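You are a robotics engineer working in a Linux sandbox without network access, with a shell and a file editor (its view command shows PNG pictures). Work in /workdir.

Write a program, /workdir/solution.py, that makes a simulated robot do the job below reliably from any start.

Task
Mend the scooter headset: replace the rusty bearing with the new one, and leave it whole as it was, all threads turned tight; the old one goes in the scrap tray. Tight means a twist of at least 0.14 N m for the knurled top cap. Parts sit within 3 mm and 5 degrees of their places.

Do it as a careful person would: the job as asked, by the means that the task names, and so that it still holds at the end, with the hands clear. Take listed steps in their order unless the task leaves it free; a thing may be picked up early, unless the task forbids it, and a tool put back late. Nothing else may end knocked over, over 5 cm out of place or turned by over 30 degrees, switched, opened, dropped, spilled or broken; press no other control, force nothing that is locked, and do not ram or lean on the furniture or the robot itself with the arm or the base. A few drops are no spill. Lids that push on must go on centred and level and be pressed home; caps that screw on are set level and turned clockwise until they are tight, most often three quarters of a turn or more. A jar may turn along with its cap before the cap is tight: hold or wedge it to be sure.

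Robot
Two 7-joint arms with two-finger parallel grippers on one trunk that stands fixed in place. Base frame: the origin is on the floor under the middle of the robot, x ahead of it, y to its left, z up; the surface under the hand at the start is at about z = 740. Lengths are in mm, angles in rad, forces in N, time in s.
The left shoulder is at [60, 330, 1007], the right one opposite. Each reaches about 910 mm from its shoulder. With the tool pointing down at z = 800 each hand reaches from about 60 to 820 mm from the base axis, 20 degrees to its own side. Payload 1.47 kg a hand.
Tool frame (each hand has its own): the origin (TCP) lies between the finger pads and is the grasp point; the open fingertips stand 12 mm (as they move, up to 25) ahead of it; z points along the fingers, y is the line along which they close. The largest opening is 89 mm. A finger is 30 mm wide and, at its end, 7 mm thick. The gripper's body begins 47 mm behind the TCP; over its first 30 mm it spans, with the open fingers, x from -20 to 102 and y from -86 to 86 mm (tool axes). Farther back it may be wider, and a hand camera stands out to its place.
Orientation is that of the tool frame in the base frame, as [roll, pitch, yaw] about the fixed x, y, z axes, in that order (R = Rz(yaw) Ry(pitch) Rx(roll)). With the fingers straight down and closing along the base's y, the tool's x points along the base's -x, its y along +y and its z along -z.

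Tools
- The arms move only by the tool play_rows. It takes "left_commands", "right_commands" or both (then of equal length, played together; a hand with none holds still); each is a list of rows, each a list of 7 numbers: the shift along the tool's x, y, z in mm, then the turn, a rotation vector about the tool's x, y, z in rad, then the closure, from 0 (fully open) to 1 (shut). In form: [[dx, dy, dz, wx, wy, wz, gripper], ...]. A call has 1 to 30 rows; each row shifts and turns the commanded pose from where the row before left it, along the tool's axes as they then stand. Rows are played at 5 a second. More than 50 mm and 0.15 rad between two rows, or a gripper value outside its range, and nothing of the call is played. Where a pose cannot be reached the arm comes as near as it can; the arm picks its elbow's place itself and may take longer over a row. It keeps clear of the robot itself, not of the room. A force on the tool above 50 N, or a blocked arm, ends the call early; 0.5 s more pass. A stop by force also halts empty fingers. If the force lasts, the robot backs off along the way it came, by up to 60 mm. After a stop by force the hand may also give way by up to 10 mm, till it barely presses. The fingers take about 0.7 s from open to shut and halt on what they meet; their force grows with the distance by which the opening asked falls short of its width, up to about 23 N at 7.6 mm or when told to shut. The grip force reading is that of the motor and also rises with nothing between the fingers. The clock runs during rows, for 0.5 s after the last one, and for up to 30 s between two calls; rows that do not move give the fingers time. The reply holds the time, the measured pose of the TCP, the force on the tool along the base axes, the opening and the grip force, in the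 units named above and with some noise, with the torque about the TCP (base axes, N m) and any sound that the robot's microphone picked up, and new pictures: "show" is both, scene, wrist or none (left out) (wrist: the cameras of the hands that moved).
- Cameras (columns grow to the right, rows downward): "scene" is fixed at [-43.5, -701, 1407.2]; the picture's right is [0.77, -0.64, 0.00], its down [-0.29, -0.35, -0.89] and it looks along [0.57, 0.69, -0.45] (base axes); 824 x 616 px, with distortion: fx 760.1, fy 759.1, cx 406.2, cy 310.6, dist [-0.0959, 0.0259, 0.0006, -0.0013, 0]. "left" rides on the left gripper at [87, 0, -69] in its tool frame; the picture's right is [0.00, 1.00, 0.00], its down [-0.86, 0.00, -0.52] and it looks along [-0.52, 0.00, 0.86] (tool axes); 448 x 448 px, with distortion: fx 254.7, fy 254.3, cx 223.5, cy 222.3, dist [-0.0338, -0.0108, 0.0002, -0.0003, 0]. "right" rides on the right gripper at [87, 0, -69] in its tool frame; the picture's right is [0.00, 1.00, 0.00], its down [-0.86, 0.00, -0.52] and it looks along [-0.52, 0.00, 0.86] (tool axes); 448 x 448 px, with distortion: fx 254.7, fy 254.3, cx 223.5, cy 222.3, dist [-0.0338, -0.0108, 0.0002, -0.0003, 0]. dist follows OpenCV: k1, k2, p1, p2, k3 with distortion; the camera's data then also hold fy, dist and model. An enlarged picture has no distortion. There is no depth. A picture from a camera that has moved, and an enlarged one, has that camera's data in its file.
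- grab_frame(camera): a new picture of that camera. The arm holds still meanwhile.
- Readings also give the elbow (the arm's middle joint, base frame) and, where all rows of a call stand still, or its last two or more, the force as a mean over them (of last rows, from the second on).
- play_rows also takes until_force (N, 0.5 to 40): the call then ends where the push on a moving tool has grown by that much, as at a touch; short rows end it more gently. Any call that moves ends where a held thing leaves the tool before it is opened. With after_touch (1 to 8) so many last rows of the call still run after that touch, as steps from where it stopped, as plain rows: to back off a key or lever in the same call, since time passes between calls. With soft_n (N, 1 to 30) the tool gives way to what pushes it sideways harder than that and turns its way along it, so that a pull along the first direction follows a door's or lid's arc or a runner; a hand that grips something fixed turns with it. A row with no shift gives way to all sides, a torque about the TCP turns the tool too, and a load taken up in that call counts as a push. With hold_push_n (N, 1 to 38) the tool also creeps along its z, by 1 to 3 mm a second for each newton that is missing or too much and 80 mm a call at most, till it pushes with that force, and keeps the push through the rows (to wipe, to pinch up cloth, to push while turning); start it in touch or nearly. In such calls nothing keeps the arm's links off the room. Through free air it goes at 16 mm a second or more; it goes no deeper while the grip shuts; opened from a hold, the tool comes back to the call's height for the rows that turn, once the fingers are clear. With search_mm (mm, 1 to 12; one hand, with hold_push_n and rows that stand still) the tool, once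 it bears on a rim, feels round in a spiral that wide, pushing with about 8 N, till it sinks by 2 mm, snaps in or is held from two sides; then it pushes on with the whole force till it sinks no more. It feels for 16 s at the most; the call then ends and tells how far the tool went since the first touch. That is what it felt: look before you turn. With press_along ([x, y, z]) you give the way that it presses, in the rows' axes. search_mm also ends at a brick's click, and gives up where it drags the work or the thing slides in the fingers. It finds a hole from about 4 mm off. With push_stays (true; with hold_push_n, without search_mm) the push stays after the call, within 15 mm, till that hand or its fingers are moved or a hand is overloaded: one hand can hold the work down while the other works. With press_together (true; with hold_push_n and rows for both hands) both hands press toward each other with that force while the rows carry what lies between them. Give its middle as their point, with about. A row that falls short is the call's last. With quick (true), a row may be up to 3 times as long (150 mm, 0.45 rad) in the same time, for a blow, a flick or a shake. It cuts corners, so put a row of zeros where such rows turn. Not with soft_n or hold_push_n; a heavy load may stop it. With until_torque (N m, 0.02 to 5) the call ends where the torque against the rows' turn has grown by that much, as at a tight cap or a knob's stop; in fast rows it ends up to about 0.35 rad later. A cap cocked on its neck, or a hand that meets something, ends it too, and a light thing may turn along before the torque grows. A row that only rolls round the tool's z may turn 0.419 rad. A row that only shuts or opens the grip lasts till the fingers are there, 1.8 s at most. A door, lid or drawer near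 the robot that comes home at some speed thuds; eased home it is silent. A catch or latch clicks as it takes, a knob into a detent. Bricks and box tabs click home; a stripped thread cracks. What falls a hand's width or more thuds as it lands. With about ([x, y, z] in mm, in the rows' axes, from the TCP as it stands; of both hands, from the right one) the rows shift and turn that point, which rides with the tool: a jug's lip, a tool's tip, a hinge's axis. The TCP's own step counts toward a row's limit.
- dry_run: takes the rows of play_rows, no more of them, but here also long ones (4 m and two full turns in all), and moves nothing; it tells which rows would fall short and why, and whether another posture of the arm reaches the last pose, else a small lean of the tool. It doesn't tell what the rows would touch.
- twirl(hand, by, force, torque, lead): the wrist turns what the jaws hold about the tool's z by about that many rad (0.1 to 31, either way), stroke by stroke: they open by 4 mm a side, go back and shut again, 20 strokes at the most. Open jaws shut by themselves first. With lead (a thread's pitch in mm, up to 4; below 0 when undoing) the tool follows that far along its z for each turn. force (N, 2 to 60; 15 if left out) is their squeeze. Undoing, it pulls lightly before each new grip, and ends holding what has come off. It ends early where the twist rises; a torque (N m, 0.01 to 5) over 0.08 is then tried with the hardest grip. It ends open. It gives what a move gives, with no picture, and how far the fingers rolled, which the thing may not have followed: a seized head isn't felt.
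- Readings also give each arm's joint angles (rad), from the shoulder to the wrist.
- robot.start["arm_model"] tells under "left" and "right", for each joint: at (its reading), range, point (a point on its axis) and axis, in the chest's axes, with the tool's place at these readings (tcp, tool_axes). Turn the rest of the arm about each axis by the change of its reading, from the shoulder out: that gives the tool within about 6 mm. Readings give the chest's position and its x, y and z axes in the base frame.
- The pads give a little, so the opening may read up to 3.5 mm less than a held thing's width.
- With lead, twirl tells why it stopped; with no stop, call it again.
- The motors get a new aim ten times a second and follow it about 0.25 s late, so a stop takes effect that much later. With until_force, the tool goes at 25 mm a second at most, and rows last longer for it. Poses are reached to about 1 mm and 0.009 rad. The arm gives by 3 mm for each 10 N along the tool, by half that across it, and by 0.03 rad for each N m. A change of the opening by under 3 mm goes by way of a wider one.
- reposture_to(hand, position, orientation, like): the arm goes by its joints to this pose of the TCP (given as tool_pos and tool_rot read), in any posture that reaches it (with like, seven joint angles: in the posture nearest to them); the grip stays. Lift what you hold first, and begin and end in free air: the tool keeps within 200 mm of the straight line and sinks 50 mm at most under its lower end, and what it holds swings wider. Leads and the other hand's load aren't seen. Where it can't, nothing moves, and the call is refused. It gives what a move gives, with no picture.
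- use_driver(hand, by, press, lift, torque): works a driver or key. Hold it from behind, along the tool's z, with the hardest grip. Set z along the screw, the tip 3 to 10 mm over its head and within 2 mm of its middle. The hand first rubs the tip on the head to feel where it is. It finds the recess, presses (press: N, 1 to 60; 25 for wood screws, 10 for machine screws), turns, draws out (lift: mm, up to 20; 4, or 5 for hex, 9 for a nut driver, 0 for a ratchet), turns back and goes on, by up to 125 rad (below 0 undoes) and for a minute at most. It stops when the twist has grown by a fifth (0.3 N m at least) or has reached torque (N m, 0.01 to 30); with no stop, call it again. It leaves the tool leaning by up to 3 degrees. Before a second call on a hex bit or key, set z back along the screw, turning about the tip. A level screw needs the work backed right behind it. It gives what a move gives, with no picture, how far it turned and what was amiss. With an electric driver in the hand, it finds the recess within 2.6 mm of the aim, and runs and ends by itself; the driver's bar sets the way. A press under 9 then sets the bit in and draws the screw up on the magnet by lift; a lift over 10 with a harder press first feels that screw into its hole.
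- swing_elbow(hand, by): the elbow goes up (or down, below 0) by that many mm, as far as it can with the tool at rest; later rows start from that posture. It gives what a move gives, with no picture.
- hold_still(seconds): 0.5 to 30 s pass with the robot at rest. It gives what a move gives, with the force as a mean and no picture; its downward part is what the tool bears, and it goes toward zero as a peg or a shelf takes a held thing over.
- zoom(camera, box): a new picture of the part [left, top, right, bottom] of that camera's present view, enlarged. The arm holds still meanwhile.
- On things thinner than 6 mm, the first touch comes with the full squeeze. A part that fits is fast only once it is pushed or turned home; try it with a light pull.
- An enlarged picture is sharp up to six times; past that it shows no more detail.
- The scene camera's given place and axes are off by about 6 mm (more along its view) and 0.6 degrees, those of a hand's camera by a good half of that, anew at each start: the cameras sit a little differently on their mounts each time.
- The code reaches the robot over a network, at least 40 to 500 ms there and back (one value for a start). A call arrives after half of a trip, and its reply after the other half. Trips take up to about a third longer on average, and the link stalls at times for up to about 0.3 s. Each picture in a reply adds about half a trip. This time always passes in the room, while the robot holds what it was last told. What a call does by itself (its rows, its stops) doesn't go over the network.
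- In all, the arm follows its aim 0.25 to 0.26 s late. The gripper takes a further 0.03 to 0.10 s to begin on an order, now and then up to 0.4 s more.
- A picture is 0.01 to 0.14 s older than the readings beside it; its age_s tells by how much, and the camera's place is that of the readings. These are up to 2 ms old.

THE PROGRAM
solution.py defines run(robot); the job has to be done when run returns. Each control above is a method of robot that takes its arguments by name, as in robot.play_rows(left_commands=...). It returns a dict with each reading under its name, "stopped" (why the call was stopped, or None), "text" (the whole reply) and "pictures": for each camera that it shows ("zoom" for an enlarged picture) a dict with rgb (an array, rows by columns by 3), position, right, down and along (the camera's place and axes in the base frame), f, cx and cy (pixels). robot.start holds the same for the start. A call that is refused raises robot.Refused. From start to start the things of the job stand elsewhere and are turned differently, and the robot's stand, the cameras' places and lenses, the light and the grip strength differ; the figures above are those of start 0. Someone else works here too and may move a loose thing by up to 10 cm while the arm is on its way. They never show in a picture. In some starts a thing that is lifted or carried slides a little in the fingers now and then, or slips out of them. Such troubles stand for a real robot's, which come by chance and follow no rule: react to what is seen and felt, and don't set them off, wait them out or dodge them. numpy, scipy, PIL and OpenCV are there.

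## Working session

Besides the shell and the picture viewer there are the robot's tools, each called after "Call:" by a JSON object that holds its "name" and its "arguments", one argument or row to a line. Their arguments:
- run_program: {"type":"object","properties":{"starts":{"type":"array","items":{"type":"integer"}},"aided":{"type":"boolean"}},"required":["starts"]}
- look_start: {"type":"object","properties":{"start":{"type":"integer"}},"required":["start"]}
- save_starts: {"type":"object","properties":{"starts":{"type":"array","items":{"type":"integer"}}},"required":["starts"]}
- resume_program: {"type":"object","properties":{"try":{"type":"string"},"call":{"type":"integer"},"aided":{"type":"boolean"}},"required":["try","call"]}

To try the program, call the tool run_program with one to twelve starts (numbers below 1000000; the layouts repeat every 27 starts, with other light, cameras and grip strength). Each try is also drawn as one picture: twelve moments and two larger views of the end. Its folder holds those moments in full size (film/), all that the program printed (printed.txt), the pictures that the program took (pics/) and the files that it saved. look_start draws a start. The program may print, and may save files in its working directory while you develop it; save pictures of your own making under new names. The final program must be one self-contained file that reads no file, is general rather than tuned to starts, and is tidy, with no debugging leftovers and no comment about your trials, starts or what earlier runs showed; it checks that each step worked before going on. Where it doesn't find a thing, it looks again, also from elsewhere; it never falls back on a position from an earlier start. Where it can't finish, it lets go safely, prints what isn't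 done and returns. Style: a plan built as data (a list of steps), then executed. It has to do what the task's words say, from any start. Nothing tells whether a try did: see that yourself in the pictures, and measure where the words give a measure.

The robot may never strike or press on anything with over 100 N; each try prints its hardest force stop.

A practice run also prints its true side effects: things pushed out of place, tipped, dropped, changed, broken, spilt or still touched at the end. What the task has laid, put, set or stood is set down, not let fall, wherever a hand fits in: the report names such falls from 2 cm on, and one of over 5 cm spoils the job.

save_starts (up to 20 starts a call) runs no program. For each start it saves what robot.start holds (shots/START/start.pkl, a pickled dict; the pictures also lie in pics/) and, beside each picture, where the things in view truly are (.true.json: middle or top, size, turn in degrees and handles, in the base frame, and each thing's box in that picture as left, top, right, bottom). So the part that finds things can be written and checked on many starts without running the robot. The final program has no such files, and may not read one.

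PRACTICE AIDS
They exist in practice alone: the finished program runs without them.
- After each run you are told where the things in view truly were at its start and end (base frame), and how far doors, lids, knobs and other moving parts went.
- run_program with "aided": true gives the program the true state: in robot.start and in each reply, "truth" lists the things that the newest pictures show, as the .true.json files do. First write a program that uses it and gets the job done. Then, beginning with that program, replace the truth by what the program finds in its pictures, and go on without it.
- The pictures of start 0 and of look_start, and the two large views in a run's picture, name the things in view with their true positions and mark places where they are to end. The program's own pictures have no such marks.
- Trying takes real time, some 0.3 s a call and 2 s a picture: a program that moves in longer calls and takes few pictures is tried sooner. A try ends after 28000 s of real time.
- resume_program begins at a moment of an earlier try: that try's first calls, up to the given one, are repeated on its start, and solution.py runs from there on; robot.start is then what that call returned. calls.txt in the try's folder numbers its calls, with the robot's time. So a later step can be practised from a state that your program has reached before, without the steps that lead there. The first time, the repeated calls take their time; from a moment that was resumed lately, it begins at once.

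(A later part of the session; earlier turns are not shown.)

```bash
cd /workdir; sed -n 1,420p main.py
```

```text
"""Replace the rusty bearing of a scooter headset and put the headset together again.

The right hand does the work. It holds each ring by the lower corners of its pads with the tool
leaning 45 degrees, so that the fingers reach down beside the steerer and the hand's camera looks
straight down through the ring. A part that has fallen or been moved is sought, stood upright and
taken again. Lengths are in mm and angles in degrees unless stated otherwise.
"""
import math
from collections import deque, namedtuple
from functools import lru_cache
from itertools import accumulate, product

import cv2
import numpy as np
from scipy.optimize import least_squares, minimize
from scipy.spatial.transform import Rotation

# ---------------------------------------------------------------- ways to hold things

# corner: where on the fingertips' edge (tool x) the part is pinched
# play: how much wider than the part the fingers open
Hold = namedtuple('Hold', 'width lean corner play')


def corner_hold(width, lean, play=18):
    """A hold with the lowest corners of the pads."""
    return Hold(width, lean, -15 * max(-1, min(1, lean / 25)), play)


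# ---------------------------------------------------------------- the things of the job

Colour = namedtuple('Colour', 'hue spread saturation value')
ORANGE = Colour(24, 9, (0.74, 2), (0.15, 2))
ANY_ORANGE = Colour(24, 13, (0.64, 2), (0.15, 2))
YELLOW = Colour(42, 8, (0.63, 2), (0.2, 2))
VIOLET = Colour(275, 28, (0.3, 2), (0.1, 2))
NAVY = Colour(219, 20, (0.35, 2), (0.1, 2))
GREEN = Colour(115, 42, (0.25, 2), (0.1, 2))
RED = Colour(1, 11, (0.48, 2), (0.12, 2))
RUST = Colour(19, 8.5, (0.2, 0.8), (0.04, 0.45))
BLACK = Colour(0, 360, (-1, 0.42), (-1, 0.28))
STEEL = Colour(0, 360, (-1, 0.26), (0.2, 2))

# body: height of the piece that is held (the cap's stem comes under it)
# seat: height of the part's top over the steerer's top when it is in place
# grip: how far under its top the fingers take it
# band: inner and outer radius of its coloured face
# edges: (radius, height over its top) of the circles seen from above
# underside: (radii, half width, contrast) of a circle that shows only when it is upside down
Part = namedtuple('Part', 'name hold height body seat grip colour band edges underside', defaults=(None,))
RING = corner_hold(35.4, 45)
SPACER_EDGES = ((17.8, 0), (15.25, 0), (14.55, -0.8))
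BEARING_EDGES = ((20.75, 0), (19.8, 0), (17.7, 0), (16.55, 0))
CAP = Part('top cap', corner_hold(38, 20), 26, 14, 15, 9.5, STEEL, (0, 17), ((17.2, 0), (18.7, -1.2)),
           ((4.5,), 2.5, 0.2))
CLAMP = Part('bar clamp', corner_hold(40, 45), 40, 40, 1, 20, ORANGE, (15, 20), ((20.25, 0), (15.55, 0)))
PURPLE = Part('purple spacer', RING, 9.7, 9.7, -39, 7.9, VIOLET, (14.7, 17.7), SPACER_EDGES)
GOLD = Part('gold spacer', RING, 9.7, 9.7, -48.7, 7.9, YELLOW, (14.7, 17.7), SPACER_EDGES)
COVER = Part('dust cover', corner_hold(48, 45), 10.6, 10.6, -58.4, 9.2, BLACK, (16, 23.5), ((24.2, -4), (14.6, -1)),
             ((18.6, 19, 19.4, 19.8), 0.5, 0.07))
BLUE = Part('centring ring', corner_hold(37, 45), 9, 9, -65, 5, NAVY, (14.7, 18.5), ((18.55, 0), (14.7, 0)),
            ((16.4, 16.8, 17.2), 0.4, 0.035))
OLD = Part('rusty bearing', corner_hold(41.5, 45), 9, 9, -71, 4.8, RUST, (16.6, 20.7), BEARING_EDGES)
NEW = Part('new bearing', corner_hold(41.5, 45), 9, 9, -71, 5.3, GREEN, (17.7, 19.8), BEARING_EDGES)
STEERER_EDGES = ((5.6, -1), (13.05, -1), (14.3, -2.3))
STEERER_WIDTH = 28.4
BORE_EDGE = ((14.6, 0),)          # the lower end of the clamp's bore
LUGS = 13                         # the clamp's lugs stand out this far
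THREAD_PITCH = 1.0
LEAST_TURN = 600                  # a cap that is tight after less than this is cocked
TIGHT = 0.14                      # N m

# Places near the scooter are given to its side (toward the robot), to its rear and over the board.
BOARD_DROP = 305                  # the board lies this far under the steerer's top
BOARD_SIDES, BOARD_ENDS, BOARD_THICK = (-85, 235), (-350, 510), 12
TABLE_SIDE = 275
STAND = 10                        # height of the new bearing's stand
TRAY_SIZE, TRAY_RIM, TRAY_FLOOR = (100, 130), 25, 4
ROW = 150                         # parts are laid out this far to the side
# Blocks: their spans to the side, to the rear and in height, and a radius that is added all round.
SCOOTER = [((0, 0), (0, 0), (0, 240), 26), ((0, 0), (-35, 35), (0, 112), 24), ((-38, 38), (-50, 50), (0, 30), 0),
           *[((-16, 16), (back, back + 25), (165 - 1.4 * back - 45, 225 - 1.4 * back), 0) for back in (10, 35, 60)],
           *[((-50, 50), (back, back + 50), (34 + 0.176 * back, 70 + 0.176 * back), 0) for back in range(68, 360, 50)],
           ((-38, 38), (365, 490), (0, 140), 0), ((-22, 22), (350, 490), (0, 182), 0)]
# The hand stays near the board: the leaflet stands behind it and a wall beyond its front end.
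OUT_OF_BOUNDS = [((-900, -200), (-900, 900), (-50, 300), 0), ((-900, 900), (-900, -505), (-50, 900), 0)]

# ---------------------------------------------------------------- the robot

SHOULDER = np.array([60.0, -330.0, 1007.0])
UPPER_ARM, FOREARM = 298, 385
WRIST_BACK = 247                  # from the TCP back to the wrist
ELBOW_RANGE = (0.45, 3.0)         # rad
EASY_POSTURE = [0.5, 0.1, 0.0, 1.7, 0.8, 1.25, -1.55]
LEFT_REST = dict(position=[357, 238, 1645], orientation=[-2.19, 0.98, -2.4], like=[0.3, -0.15, 0, 0.5, 0, 1.55, -2.64])
LOOKOUTS = ((400, -150, 1200), (510, -140, 1180), (400, 0, 1200), (480, -300, 1200))
OPEN = 89
WIDE_TURN = 40
STROKE = 120                      # turn of the cap with one grip
LEANS = (-30, -15, 0, 20, 45, 60, 70)
LEAN_LIMITS = (-45, 70)           # what the board allows when a part is laid down
TOPPLE = 115                      # turned this far, an upside-down part falls the right way up

UP = np.array([0.0, 0.0, 1.0])


class Mishap(Exception):
    """A step did not go as meant; it may be tried again."""


def unit(heading):
    angle = np.radians(heading)
    return np.stack([np.cos(angle), np.sin(angle), 0 * angle], -1)


def bearing_of(vector):
    return math.degrees(math.atan2(vector[1], vector[0]))


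def angle_between(a, b):
    return math.degrees(math.acos(np.clip(a @ b / np.linalg.norm(a) / np.linalg.norm(b), -1, 1)))


def wrap(angle):
    return (angle + 180) % 360 - 180


def in_wrist_range(heading):
    """The same heading within the one turn that the wrist can go through."""
    return wrap(heading - 35) + 35


def at_height(point, z):
    return np.array([point[0], point[1], z], float)


def apart(a, b):
    return math.hypot(a[0] - b[0], a[1] - b[1])


def attitude(heading, tilt, spin=0):
    """The axes of a thing that is spun about its own axis and then tilted toward heading."""
    return Rotation.from_euler('ZYZ', [heading, tilt, spin], degrees=True).as_matrix()


AROUND = unit(np.arange(0, 360, 5.0))
RADIUS = np.hypot(*np.mgrid[-40:41, -40:41])


# ---------------------------------------------------------------- seeing

# How a loose part lies: the middle of its body, its own upward axis, the way of the clamp's lugs,
# and whether that is known well enough to take it straight to the headset.
Rest = namedtuple('Rest', 'middle axis lugs sure', defaults=(UP, None, False))


class View:
    """A picture with its camera, corrected by how the camera really sits on its mount."""

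    def __init__(self, picture, mount=np.zeros(6)):
        self.picture = picture
        self.rgb = np.asarray(picture['rgb'], np.float32) / 255
        self.focal = np.array([picture['f'], picture.get('fy', picture['f'])])
        self.middle = np.array([picture['cx'], picture['cy']])
        self.distortion = np.array(picture.get('dist', np.zeros(5)), float)
        self.given_axes = np.array([picture['right'], picture['down'], picture['along']], float).T
        self.given_position = np.array(picture['position'], float)
        self.position = self.given_position + self.given_axes @ mount[:3]
        self.axes = self.given_axes @ Rotation.from_rotvec(mount[3:]).as_matrix()

    def pixels(self, points):
        local = (points - self.position) @ self.axes
        flat = np.clip(local[..., :2] / np.maximum(local[..., 2:], 1), -1.3, 1.3)
        x, y = flat[..., 0], flat[..., 1]
        k1, k2, p1, p2 = self.distortion[:4]
        r2 = x * x + y * y
        gain = 1 + k1 * r2 + k2 * r2 * r2
        bent = np.stack([x * gain + 2 * p1 * x * y + p2 * (r2 + 2 * x * x),
                         y * gain + 2 * p2 * x * y + p1 * (r2 + 2 * y * y)], -1)
        return bent * self.focal + self.middle

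    def ray(self, pixel):
        flat = ((np.array(pixel) - self.middle) / self.focal).reshape(1, 1, 2)
        way = self.axes @ np.append(cv2.undistortPoints(flat, np.eye(3), self.distortion), 1)
        return way / np.linalg.norm(way)

    def in_line(self, point, z):
        """The place at height z that is seen where point is."""
        return self.position + (point - self.position) * (z - self.position[2]) / (point[2] - self.position[2])

    def sample(self, image, points):
        pixels = self.pixels(points).astype(np.float32)
        values = cv2.remap(image, pixels.reshape(-1, pixels.shape[-2], 2), None, cv2.INTER_LINEAR)
        return values.reshape(pixels.shape[:-1] + image.shape[2:])

    def likeness(self, colour):
        """How much each pixel has that colour, from 0 to 1."""
        hue, saturation, value = cv2.split(cv2.cvtColor(cv2.blur(self.rgb, (2, 2)), cv2.COLOR_RGB2HSV))
        like = np.clip((colour.spread - np.abs(wrap(hue - colour.hue))) / 5 + 0.5, 0, 1)
        for channel, (low, high) in ((saturation, colour.saturation), (value, colour.value)):
            like *= np.clip(np.minimum(channel - low, high - channel) / 0.08 + 0.5, 0, 1)
        return like

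    def ground_plan(self, colour, middle, reach):
        """The likeness laid out on the level plane through middle, 1 mm a cell; and the cells' places."""
        steps = np.arange(-reach, reach + 1.0)
        places = middle + np.stack(np.meshgrid(steps, steps, [0.0]), -1)[:, :, 0]
        return self.sample(self.likeness(colour), places), places

    def contrast(self, centres, radii, half):
        """The step in colour across level circles, in every direction."""
        inner, outer = (self.sample(self.rgb, centres[..., None, :] + r[..., None, None] * AROUND)
                        for r in (radii - half, radii + half))
        return np.linalg.norm(np.sqrt(outer) - np.sqrt(inner), axis=-1)


def bare_steel(view):
    """The colour of steel, as it is told from the wood in this picture."""
    wood = np.median(cv2.cvtColor(view.rgb, cv2.COLOR_RGB2HSV)[..., 1])
    return STEEL._replace(saturation=(-1, 0.82 * wood))


def peaks(view, colour, guess, reach, face, around, least):
    """The places within reach of guess that have the colour on the face and not around it, the best first."""
    kernel = face / face.sum() - sum(area / area.sum() for area in around if area.any())
    plan, places = view.ground_plan(colour, guess, reach + 40)
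    score, places = cv2.filter2D(plan, -1, kernel.astype(np.float32))[40:-40, 40:-40], places[40:-40, 40:-40]
    found = []
    while score.max() > least:
        found.append(places[np.unravel_index(np.argmax(score), score.shape)])
        score[np.linalg.norm(places - found[-1], axis=-1) < 35] = 0
    return found


def spots(view, part, guess, reach):
    """The places that look like the part from above."""
    inner, margin = (0, 12) if part in (CAP, CLAMP) else (part.band[0], 5)
    colour, least = (bare_steel(view), 0.55) if part is CAP else (part.colour, 0.3)
    around = (np.abs(RADIUS - part.hold.width / 2 - margin) < 2, RADIUS < inner - 4)
    return peaks(view, colour, guess, reach, (RADIUS >= inner) & (RADIUS <= part.band[1]), around, least)


def rim_colour(view, ring):
    return bare_steel(view) if ring is NEW else ring.colour


def patches(view, ring, guess, reach):
    """The places that look like the ring in any attitude."""
    radius = ring.hold.width / 2
    return peaks(view, rim_colour(view, ring), guess, reach, RADIUS < radius, (np.abs(RADIUS - radius - 9) < 4,) * 2, 0.13)


def fit_circles(view, guess, edges, span, depth):
    """The top centre of a level part with these edges, and the share of them that is seen.

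    It is sought within span of guess sideways and within depth along the line of sight.
    """
    steps = np.arange(-span, span + 0.01, 0.5)
    sight = (guess - view.position) / (guess - view.position)[2]
    grid = guess + np.stack(np.meshgrid(steps, steps, [0.0]), -1).reshape(-1, 3)
    grid = (grid[:, None] + np.arange(-depth, depth + 0.01, 2.0)[:, None] * sight).reshape(-1, 3)
    score = sum(np.minimum(view.contrast(grid + height * UP, np.array(radius), 0.4), 0.15).mean(-1)
                for radius, height in edges)
    centre = grid[np.argmax(score)]
    radii, heights = np.repeat(np.array(edges, float), len(AROUND), axis=0).T

    def misses(top):
        hits = view.position + rays * ((top[2] + heights - view.position[2]) / rays[:, 2])[:, None]
        return np.linalg.norm(hits[:, :2] - top[:2], axis=1) - radii

    for window in (0.7, 0.5):
        offsets = np.arange(-window, window + 0.01, 0.05)
        profile = np.hstack([view.contrast(centre + height * UP, radius + offsets, 0.3)
                             for radius, height in edges])
        peak = profile.max(0)
        crest = np.maximum(profile - 0.7 * peak, 0) + 1e-9
        found = radii + offsets @ crest / crest.sum(0)
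        rays = centre + heights[:, None] * UP + found[:, None] * np.tile(AROUND, (len(edges), 1)) - view.position
        weights = np.clip(peak / 0.1, 0, 1) * (peak > np.maximum(profile[0], profile[-1]))
        centre = least_squares(lambda top: np.append(weights * misses(top), (top[2] - guess[2]) / (3 * depth + 0.1)),
                               centre, loss='soft_l1', f_scale=0.08).x
    return centre, float(np.mean((weights > 0.4) & (np.abs(misses(centre)) < 0.25)))


def solve_mount(views, centres):
    """The camera's seat that makes one fixed point of its sightings; the point; the worst miss."""
    seen = [(centre - view.position) @ view.axes for view, centre in zip(views, centres)]

    def misses(x):
        turn = Rotation.from_rotvec(x[3:6]).as_matrix()
        rows = [x[:3] / 3, x[3:6] / 0.004]
        for view, local in zip(views, seen):
            miss = ((x[6:] - view.given_position) @ view.given_axes - x[:3]) @ turn - local
            sight = local / np.linalg.norm(local)
            rows.append((miss - 0.85 * sight * (miss @ sight)) / 0.15)
        return np.concatenate(rows)

    answer = least_squares(misses, np.append(np.zeros(6), centres[0]), x_scale='jac')
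    return answer.x[:6], answer.x[6:], 0.15 * np.abs(answer.fun[6:]).max()


def clamp_ray(view):
    """The line of sight to the largest orange patch, or None."""
    count, _, stats, middles = cv2.connectedComponentsWithStats((view.likeness(ORANGE) > 0.5).astype(np.uint8))
    if count < 2 or stats[1:, cv2.CC_STAT_AREA].max() < 60:
        return None
    return view.position, view.ray(middles[1 + np.argmax(stats[1:, cv2.CC_STAT_AREA])])


def crossing(first, second):
    """Where two lines come nearest, and how near."""
    (a, u), (b, v) = first, second
    s, t = np.linalg.lstsq(np.stack([u, -v], 1), b - a, rcond=None)[0]
    return (a + s * u + b + t * v) / 2, np.linalg.norm(a + s * u - b - t * v)


def lug_heading(view, top):
    """The way in which the clamp's two lugs point."""
    ways = unit(np.arange(0, 360, 0.25))
    points = top - 3 * UP + np.linspace(25, 30, 6)[:, None, None] * ways
    orange = (view.sample(view.likeness(ANY_ORANGE), points) > 0.5).mean(0) > 0.5
    rough = bearing_of(orange @ ways)
    turns = wrap(np.arange(0, 360, 0.25) - rough)
    turns = turns[orange & (np.abs(turns) < 35)]
    if len(turns) < 60 or not 28 < np.ptp(turns) < 55:
        raise Mishap("the clamp's lugs are not to be seen")
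    return wrap(rough + (turns.min() + turns.max()) / 2)


def tray_corners(view, guess, reach):
    """The corners of the tray's rim, or None unless its whole outline is seen."""
    plan, places = view.ground_plan(RED, guess, reach)
    mask = cv2.morphologyEx((plan > 0.5).astype(np.uint8), cv2.MORPH_OPEN, np.ones((3, 3)))
    count, labels, stats, _ = cv2.connectedComponentsWithStats(mask)
    large = [label for label in range(1, count) if stats[label, cv2.CC_STAT_AREA] > 400]
    if not large:
        return None
    box = cv2.minAreaRect(places[np.isin(labels, large)][:, :2].astype(np.float32))
    if np.abs(np.sort(box[1]) - TRAY_SIZE).max() > 16:
        return None
    return np.array([at_height(corner, guess[2]) for corner in cv2.boxPoints(box)])


def ring_of(radius, *heights):
    return np.vstack([radius * AROUND[::3] + height * UP for height in heights])


# The clamp in its own frame (x along the lugs) as convex pieces: corners, shade, place in depth.
UNKNOWN, PAINT, BOLT = range(3)
CLAMP_PIECES = [(ring_of(20.25, -20, 20), PAINT, (0, 0, 0)),
                (np.array(list(product((19, 32), (-9.7, 9.7), (-20, 20)))), PAINT, (26, 0, 0)),
                *[(ring_of(15, z), UNKNOWN, (0, 0, z)) for z in (-20, 20)],
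                *[(ring_of(4.3, -10, -14)[:, [0, 2, 1]] + (26, 0, z), BOLT, (26, -12, 0)) for z in (-10, 10)],
                *[(ring_of(2.4, 10)[:, [0, 2, 1]] + (26, 0, z), BOLT, (26, 10, 0)) for z in (-10, 10)]]
# The ways in which it can lie: tilt, spin and the height of its middle.
CLAMP_RESTS = ((0, 0, 20), (180, 0, 20), (90, 70, 20), (90, -70, 20), (90, 0, 32), (90, 180, 20))


def clamp_rest(view, guess, ground):
    """How the clamp lies near guess, by its outline and its bolts; or None."""
    scale = 2 * np.linalg.norm(guess - view.position) / view.focal[0]
    dark = BLACK._replace(saturation=(-1, 0.62), value=(-1, 0.55 * np.median(view.rgb.max(-1))))
    paint, bolts = (cv2.resize(view.likeness(colour), None, fx=scale, fy=scale, interpolation=cv2.INTER_AREA)
                    for colour in (ANY_ORANGE, dark))

    def misfit(values, tilt, spin, height):
        middle, axes = at_height(values, ground + height), attitude(values[2], tilt, spin)
        eye, drawing = (view.position - middle) @ axes, np.zeros(paint.shape, np.uint8)
        for corners, shade, _ in sorted(CLAMP_PIECES, key=lambda piece: -np.linalg.norm(eye - piece[2])):
            pixels = (view.pixels(middle + corners @ axes.T) * scale * 8).astype(np.int32)
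            cv2.fillConvexPoly(drawing, cv2.convexHull(pixels), shade, shift=3)
        gain = (2 * paint[drawing == PAINT] - 1).sum() + 4 * (bolts[drawing == BOLT] - 0.3).sum()
        return -gain / max(paint.sum(), 2500)

    fits = []
    for way in CLAMP_RESTS:
        starts = [at_height(guess - 3 * attitude(heading, *way[:2])[:, 0], heading) for heading in range(0, 360, 15)]
        for start in sorted(starts, key=lambda values: misfit(values, *way))[:4]:
            search = dict(initial_simplex=np.vstack([start, start + np.diag([3, 3, 8])]), xatol=0.3, fatol=0.01)
            fit = minimize(misfit, start, way, method='Nelder-Mead', options=search)
            fits.append((fit.fun, tuple(fit.x), way))
    miss, values, (tilt, spin, height) = min(fits)
    axes = attitude(values[2], tilt, spin)
    return Rest(at_height(values, ground + height), axes[:, 2], axes[:, 0]) if miss < -0.45 else None


def cap_rest(view, guess, ground):
    """How the cap lies near guess, by the rims of its head: level, keeled over or on its rim; or None."""
    sight = view.position - guess
    shades = cv2.GaussianBlur(np.sqrt(view.rgb), (0, 0), 0.3 * view.focal[0] / np.linalg.norm(sight))
    grid = np.array([[(x, y, 0.0)] for x, y in product(range(-12, 13), repeat=2)])

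    def fit(heading, tilt, height):
        middles, axes = view.in_line(guess, ground + height) + grid, attitude(heading, tilt)
        ways, axis = AROUND[::2] @ axes.T, axes[:, 2]
        near = math.copysign(CAP.body / 2, sight @ axis) * axis
        shown = ways @ sight > 0
        rims = np.vstack([near + 18.6 * ways, 18.6 * ways[shown] - near])
        across = np.cross(np.cross(axis, np.vstack([ways, ways[shown]])), sight)
        across *= 0.7 / np.linalg.norm(across, axis=1, keepdims=True)
        inner, outer = (view.sample(shades, middles + rims + sign * across) for sign in (-1, 1))
        score = (np.minimum(np.linalg.norm(outer - inner, axis=-1) / 0.08, 1) - 0.35).sum(-1) / len(ways)
        return score.max(), Rest(middles[np.argmax(score), 0], axis)

    score, rest = max(fit(0, 0, 19), fit(0, 0, 7), key=lambda result: result[0])
    if score < 0.82:
        tumbled = [fit(heading, *way) for heading in range(0, 360, 10) for way in ((41, 17.7), (90, 19))]
        score, rest = max((score, rest), *tumbled, key=lambda result: result[0])
    if abs(rest.axis[2]) < 0.1:
        ends = view.sample(view.rgb, rest.middle + np.array([[[-13], [13]]]) * rest.axis).max(-1)[0]
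        rest = rest._replace(axis=rest.axis * (1 if ends[0] < ends[1] else -1))
    return rest if score > 0.5 else None


def rim_rest(view, ring, guess, ground):
    """How a ring near guess stands on its rim or leans steeply; or None."""
    width = ring.hold.width
    for rough in patches(view, ring, view.in_line(guess, ground + width / 2), 35):
        plan, places = view.ground_plan(rim_colour(view, ring), rough, 40)
        points = places[(plan > 0.4) & (RADIUS < width / 2 + 7)][:, :2]
```

```bash
cd /workdir; sed -n 420,840p main.py
```

```text
        points = places[(plan > 0.4) & (RADIUS < width / 2 + 7)][:, :2]
        ways = np.linalg.svd(points - points.mean(0), full_matrices=False)[2]
        low, high = np.percentile(points @ ways.T, (1, 99), axis=0)
        length, breadth = high - low
        if -12 < length - width < 5 and breadth < 0.8 * width:
            return Rest(at_height((low + high) / 2 @ ways, ground + width / 2), at_height(ways[1], 0))
    return None


def upside_down(view, part, top, lugs):
    if part is CLAMP:
        heads = np.array(list(product((23.5, 25, 27, 28.5), (11.5, 12.3, 13.1), (-10,))))
        right, left = (view.sample(view.rgb, (top + heads * (1, side, 1) @ attitude(bearing_of(lugs), 0).T)[None])
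                       for side in (-1, 1))
        return (left @ (1, 0, -0.8)).mean() < (right @ (1, 0, -0.8)).mean()
    if part.underside is None:
        return False
    radii, half, contrast = part.underside
    return np.median(view.contrast(top, np.array(radii), half), axis=-1).max() > contrast


def make_out(view, part, guess, ground, may_be_over):
    """How the part rests on the ground near guess, or None if it is not there."""
    found = spots(view, part, view.in_line(guess, ground + min(part.height, 28)), 30)
    if not found:
        return None if part in (CAP, CLAMP) else rim_rest(view, part, guess, ground)
    rough, lugs = found[0], None
    if part in (CAP, CLAMP):
        rest = (cap_rest if part is CAP else clamp_rest)(view, rough, ground)
        if rest is None or abs(rest.axis[2]) < 0.9:
            return rest
        rough, lugs = view.in_line(rest.middle + part.body / 2 * UP, ground + part.height), rest.lugs
    top, share = fit_circles(view, rough, part.edges, 3, 14)
    if share < 0.25:
        top = rough
    if may_be_over and upside_down(view, part, top, lugs):
        return Rest(view.in_line(top, ground + part.body) - part.body / 2 * UP, -UP, lugs)
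    raised = part.height < 20 and share > 0.4 and top[2] > ground + part.height + 0.6 * STAND
    level = ground + part.height + (STAND if raised else 0)
    sure = share > 0.4 and abs(top[2] - level) < 5 and (part is not CLAMP or angle_between(view.position - top, UP) < 15)
    return Rest(view.in_line(top, level) - part.body / 2 * UP, UP, lugs, sure)


# ---------------------------------------------------------------- moving

def fingertip(opening):
    """How far the fingertips stand ahead of the TCP; they swing on links as they close."""
    return math.sqrt(55 ** 2 - (opening / 2 - 9) ** 2) - 29.94


def pinch(hold):
    """The point of the pads that takes the part, in the tool's frame."""
    return np.array([hold.corner, 0.0, fingertip(hold.width)])


class Place(namedtuple('Place', 'hold point heading')):
    """Where the hand is: the pinch of a hold at a point, with the fingers leaning toward heading."""

    @property
    def axes(self):
        (c, s), (cl, sl) = ((math.cos(a), math.sin(a)) for a in np.radians([self.heading, self.hold.lean]))
        return np.array([[c * cl, s, c * sl], [s * cl, -c, s * sl], [sl, 0, -cl]])

    @property
    def pose(self):
        axes = self.axes
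        return self.point - axes @ pinch(self.hold), axes

    def moved(self, by):
        return self._replace(point=self.point + by)

    def at_height(self, z):
        return self._replace(point=at_height(self.point, z))

    def leaning(self, lean):
        return self._replace(hold=self.hold._replace(lean=lean))

    def resembles(self, other, within):
        return (np.linalg.norm(self.point - other.point) < within and abs(self.heading - other.heading) < 22
                and self.hold.lean == other.hold.lean)


def path(places, step):
    """The places after the first with more between them, at most step and 8 degrees apart."""
    found = []
    for a, b in zip(places, places[1:]):
        shift, turn, lean = b.point - a.point, b.heading - a.heading, b.hold.lean - a.hold.lean
        count = max(1, math.ceil(max(np.linalg.norm(shift) / step, math.hypot(turn, lean) / 7.9)))
        found += [Place(b.hold._replace(lean=a.hold.lean + lean * share), a.point + shift * share, a.heading + turn * share)
                  for share in np.linspace(0, 1, count + 1)[1:]]
    return found


@lru_cache
def hand_outline(opening):
    """Balls (x, y, z, radius) in the tool's frame: the fingers, the body, the camera and the wrist."""
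    half, tip = opening / 2, fingertip(opening)
    finger = [*[(x, half + 3.5, tip - 4, 4.5) for x in (-11, 0, 11)], *[(x, half + 5, tip - 20, 8) for x in (-7, 7)]]
    body = [(0, half + 13, -25, 17), (0, 0.6 * half + 38, -52, 20), (0, 35, -88, 32)]
    middle = [(88, 0, -72, 20), (55, 0, -92, 20), (0, 0, -125, 43), (0, 0, -185, 45), (0, 0, -WRIST_BACK, 58)]
    return np.array([(x, side * y, z, r) for x, y, z, r in finger + body for side in (-1, 1)] + middle)


FINGER_BALLS = 10


def wrist_and_elbow(place):
    """Where the wrist is, and about where the elbow is when it is up."""
    position, axes = place.pose
    wrist = position - WRIST_BACK * axes[:, 2]
    span = np.linalg.norm(wrist - SHOULDER)
    bend = math.acos(np.clip((UPPER_ARM ** 2 + span ** 2 - FOREARM ** 2) / (2 * UPPER_ARM * span), -1, 1))
    rise = math.asin((wrist - SHOULDER)[2] / span) + bend
    return wrist, SHOULDER + UPPER_ARM * (math.cos(rise) * unit(bearing_of(wrist - SHOULDER)) + math.sin(rise) * UP)


def hand_balls(place):
    """Balls (x, y, z, radius) in the base frame that cover the open hand."""
    position, axes = place.pose
    balls = hand_outline(round(min(place.hold.width + place.hold.play, OPEN)))
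    return np.column_stack([position + balls[:, :3] @ axes.T, balls[:, 3]])


def underside(balls):
    return (balls[:, 2] - balls[:, 3]).min()


def strain(place):
    """A cost for how near the arm comes to its limits there."""
    wrist, elbow = wrist_and_elbow(place)
    span, skew = np.linalg.norm(wrist - SHOULDER), place.heading - bearing_of(wrist - SHOULDER)
    bend = angle_between(wrist - elbow, place.axes[:, 2])
    return (2 * max(0, 290 - span) + 3 * max(0, span - 670) + 2 * max(0, 30 - bend) + 2 * max(0, bend - 115)
            + 3 * max(0, abs(skew) - 135))


class Arm:
    """A model of the right arm, to foresee where its joints go as it follows the hand."""

    def __init__(self, start):
        model, chest = start['arm_model']['right'], np.array(start['chest axes'])
        self.readings, self.limits = np.array(model['at']), np.array(model['range']) + (0.03, -0.03)
        self.limits[3] = ELBOW_RANGE
        self.points = start['chest position'] + np.array([*model['point'], model['tcp']]) @ chest
        self.axes, self.tool = np.array(model['axis']) @ chest, (model['tool_axes'] @ chest).T

    def bent(self, joints):
        """The places of the joints and the TCP, the joints' axes and the tool's axes."""
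        turns = Rotation.from_rotvec(self.axes * (joints - self.readings)[:, None]).as_matrix()
        turns = np.array(list(accumulate(turns, np.matmul)))
        links, axes = (np.einsum('nij,nj->ni', turns, ways) for ways in (np.diff(self.points, axis=0), self.axes))
        return np.cumsum([self.points[0], *links], axis=0), axes, turns[-1] @ self.tool

    def forearm(self, joints, places):
        """Balls that cover the forearm on its way through the places; None if a joint comes to its end.

        The joints change as little as they can from one place to the next.
        """
        low, high = np.minimum(self.limits[:, 0], joints - 0.02), np.maximum(self.limits[:, 1], joints + 0.02)
        balls = []
        for position, tool in (place.pose for place in places):
            for _ in range(8):
                points, axes, now = self.bent(joints)
                miss = np.append((position - points[-1]) / 300, Rotation.from_matrix(tool @ now.T).as_rotvec())
                if np.linalg.norm(miss) < 0.01:
                    break
                rates = np.hstack([np.cross(axes, points[-1] - points[:-1]) / 300, axes])
                step = rates @ np.linalg.solve(rates.T @ rates + 1e-4 * np.eye(6), miss)
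                joints = joints + step / max(1, np.abs(step).max() / 0.3)
            if np.linalg.norm(miss) > 0.01 or np.any((joints < low) | (joints > high)):
                return None
            balls += [[*point, 55] for point in np.linspace(points[3], points[5], 5)[:-1]]
        return np.array(balls)


class Hand:
    """The right hand with its camera."""

    def __init__(self, robot):
        self.robot = robot
        self.state = robot.start
        self.closure = 0.0
        self.load = None          # the part in the fingers
        self.load_width = 0
        self.hold = RING          # how it is held
        self.lost = None          # the part that has just slipped
        self.mount = np.zeros(6)
        self.lens = View(robot.start['pictures']['right'])
        self.eye = (self.lens.position - self.position) @ self.axes
        self.eye_axes = self.axes.T @ self.lens.axes

    @property
    def position(self):
        return np.array(self.state['right_tool_pos'], float)

    @property
    def axes(self):
        return Rotation.from_euler('xyz', self.state['right_tool_rot']).as_matrix()

    @property
    def heading(self):
        return in_wrist_range(bearing_of(self.axes[:, 1]) + 90)

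    @property
    def force(self):
        return np.array(self.state.get('right_mean force', self.state['right_ft_force']), float)

    @property
    def twist(self):
        return self.state['right_wrist_torque'][2]

    @property
    def opening(self):
        return self.state['right_grip_width']

    @property
    def joints(self):
        return np.array(self.state['right_joint angles'], float)

    @property
    def wound_up(self):
        return abs(self.joints[2]) > 0.7 or abs(self.joints[4]) > 2.1 or self.joints[5] < -0.3

    def point(self, hold):
        return self.position + self.axes @ pinch(hold)

    def place(self, hold):
        ahead = self.axes[:, 2]
        lean = math.degrees(math.atan2(ahead @ unit(self.heading), -ahead[2]))
        return Place(hold._replace(lean=lean), self.point(hold), self.heading)

    def rows_to(self, poses, longest=1):
        rows, (position, axes) = [], (self.position, self.axes)
        for next_position, next_axes in poses:
            shift, turn = next_position - position, Rotation.from_matrix(axes.T @ next_axes).as_rotvec()
            count = 1 + int(max(np.linalg.norm(shift) / 49, np.linalg.norm(turn) / 0.149) / longest)
            for i in range(count):
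                now = axes @ Rotation.from_rotvec(turn * i / count).as_matrix()
                rows.append([*(shift @ now / count).tolist(), *(turn / count).tolist(), self.closure])
            position, axes = next_position, next_axes
        return rows

    def still(self, count):
        return [[0, 0, 0, 0, 0, 0, self.closure]] * count

    def play(self, rows, **limit):
        """Plays the rows and tells why they stopped, if they did."""
        for first in range(0, len(rows), 30):
            self.state = self.robot.play_rows(right_commands=rows[first:first + 30], **limit)
            stopped = self.state['stopped']
            if self.load and (self.opening < self.load_width - 3.5 or 'left the tool' in (stopped or '')):
                self.lost, self.load = self.load, None
                raise Mishap(f'the {self.lost.name} slipped in the fingers')
            if stopped:
                return stopped
        return None

    def follow(self, poses, **limit):
        """Goes through the poses and comes to rest; True if the limit on force or twist ended that."""
        stopped = self.play(self.rows_to(poses) + self.still(2), **limit)
        if stopped and 'left the tool' in stopped:
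            nearest = np.argmin([np.linalg.norm(position - self.position) + 200 * np.linalg.norm(axes - self.axes)
                                 for position, axes in poses])
            return self.follow(poses[nearest:], **limit)
        if stopped:
            self.play(self.still(2))
            if not limit or 'asked' not in stopped:
                raise Mishap(f'the arm was stopped ({stopped})')
        elif np.linalg.norm(self.position - poses[-1][0]) > 15:
            raise Mishap('the arm fell short of its aim')
        return bool(stopped)

    def move(self, *places, step=40, **limit):
        return self.follow([place.pose for place in path([self.place(places[0].hold), *places], step)], **limit)

    def shift(self, by, step=40, **limit):
        shares = np.linspace(0, 1, math.ceil(np.linalg.norm(by) / step + 1e-9) + 1)[1:]
        return self.follow([(self.position + share * by, self.axes) for share in shares], **limit)

    def can_move(self, *places):
        """Whether the arm gets through the places."""
        way = path([self.place(places[0].hold), *places], 40)
        rows = self.rows_to([place.pose for place in way[::-math.ceil(len(way) / 30)][::-1]], longest=10)
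        return 'fall short' not in self.robot.dry_run(right_commands=rows)['text']

    def trim(self, place, within=0.6):
        """Takes up the small miss with which a move ends."""
        for _ in range(3):
            miss = place.point - self.point(place.hold)
            if np.linalg.norm(miss) > within:
                self.move(place.moved(-0.4 * miss))

    def steady_twist(self):
        """The twist as a mean of several readings."""
        readings = [self.twist]
        for _ in range(2):
            self.play(self.still(1))
            readings.append(self.twist)
        return np.mean(readings)

    def set_opening(self, opening):
        self.load = None
        closure = float(np.clip(1 - opening / OPEN, 0, 1))
        if closure != self.closure:
            self.closure = closure
            self.play(self.still(3))

    def open_for(self, hold):
        self.set_opening(hold.width + hold.play)

    def grasp(self, part, hold, slack=0):
        """Shuts the fingers; True if they halt at the width of the hold."""
        self.set_opening(0)
        if max(hold.width - 3.5 - slack, 4) < self.opening < hold.width + 1.5 + (slack if part in (CAP, CLAMP) else 0):
            self.load, self.hold, self.load_width = part, hold, self.opening
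        return self.load is part

    def unwind(self, place):
        """Goes to the place by the joints, ending in an easy posture."""
        position, axes = place.pose
        orientation = Rotation.from_matrix(axes).as_euler('xyz')
        self.state = self.robot.reposture_to(hand='right', position=position.tolist(),
                                             orientation=orientation.tolist(), like=EASY_POSTURE)
        self.play(self.still(2))

    def look(self):
        return View(self.robot.grab_frame(camera='right')['pictures']['right'], self.mount)

    def look_at(self, point, size):
        """An enlarged picture that spans about size around point."""
        self.lens.position, self.lens.axes = self.position + self.axes @ self.eye, self.axes @ self.eye_axes
        edge = min(self.lens.rgb.shape[:2])
        half = np.clip(self.lens.focal[0] * size / 2 / np.linalg.norm(point - self.lens.position), edge / 12, edge / 2)
        middle = np.clip(self.lens.pixels(point), half, edge - half)
        box = [int(value) for value in (*(middle - half), *(middle + half))]
        return View(self.robot.zoom(camera='right', box=box)['pictures']['zoom'], self.mount)


# ---------------------------------------------------------------- the bench

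def block_table(blocks):
    """The blocks as rows of the lower corner, the upper corner and the radius."""
    return np.array([[*np.array(spans).T.ravel(), radius] for *spans, radius in blocks]).reshape(-1, 7)


class Bench:
    """What is known of the things on the board."""

    def __init__(self, top):
        self.top = top            # middle of the steerer's top
        self.rear = -90           # heading from the headset to the rear wheel, and of the clamp's lugs
        self.tray = None          # corners of its rim
        self.stand = None         # where the new bearing stood
        self.stack = [OLD, BLUE, COVER, GOLD, PURPLE, CLAMP, CAP]
        self.lying = {}           # the Rest of each loose part
        self.fallen = set()       # the parts that have slipped and may have turned over
        self.strokes = 0          # how many strokes the cap has been screwed in by

    @property
    def board(self):
        return self.top[2] - BOARD_DROP

    @property
    def front(self):
        return in_wrist_range(self.rear + 180)

    @property
    def frame(self):
        return np.array([unit(self.rear - 90), unit(self.rear), UP])

    def spot(self, side, back, height=0):
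        return at_height(self.top, self.board) + np.array([side, back, height]) @ self.frame

    def local(self, points):
        return (points - at_height(self.top, self.board)) @ self.frame.T

    def seat(self, part):
        return self.top + part.seat * UP

    def carry_height(self, part):
        """Height of the pinch at which the part passes over the headset."""
        over = CAP.seat if CAP in self.stack else 0
        return self.top[2] + over + 14 + max(part.height - part.grip, 12)

    def in_tray(self, point, margin=0):
        if self.tray is None:
            return False
        return cv2.pointPolygonTest(self.tray[:, :2].astype(np.float32), tuple(point[:2]), True) > margin

    def ground(self, point):
        """The height of what a part at that place stands on."""
        side, back, _ = self.local(point)
        if math.hypot(side, back) < 25:
            return self.top[2] + (CLAMP.seat if CLAMP in self.stack else -10)
        on_board = BOARD_SIDES[0] < side < BOARD_SIDES[1] and BOARD_ENDS[0] < back < BOARD_ENDS[1]
        return self.board + (TRAY_FLOOR if self.in_tray(point) else 0) - (0 if on_board else BOARD_THICK)

    def post(self, top, radius):
        side, back, height = self.local(top)
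        return (side, side), (back, back), (-BOARD_THICK, height), radius

    def fixtures(self, low=False):
        """The blocks that the hand must never touch; the board is one of them if the hand is to go beside it."""
        headset = self.post(self.seat(CAP) if CAP in self.stack else self.top, 20)
        board = (BOARD_SIDES, BOARD_ENDS, (-BOARD_THICK, 0), 0)
        return block_table([*SCOOTER, *OUT_OF_BOUNDS, headset, *[board] * low])

    def clutter(self, but=None):
        """The blocks of the small things on the board."""
        blocks = [] if self.stand is None else [self.post(self.stand, 18)]
        if self.tray is not None:
            blocks += [self.post(point, 2) for ends in zip(self.tray, np.roll(self.tray, 1, axis=0))
                       for point in np.linspace(*ends, 12, endpoint=False)]
        for part, rest in self.lying.items():
            if part is not but:
                level = abs(rest.axis[2]) > 0.9
                top = rest.middle + (part.body / 2 if level else 20) * UP
                blocks.append(self.post(top, part.hold.width / 2 if level else 26))
                if rest.lugs is not None:
                    blocks.append(self.post(top + 24 * at_height(rest.lugs, 0), 12))
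        return block_table(blocks)
```

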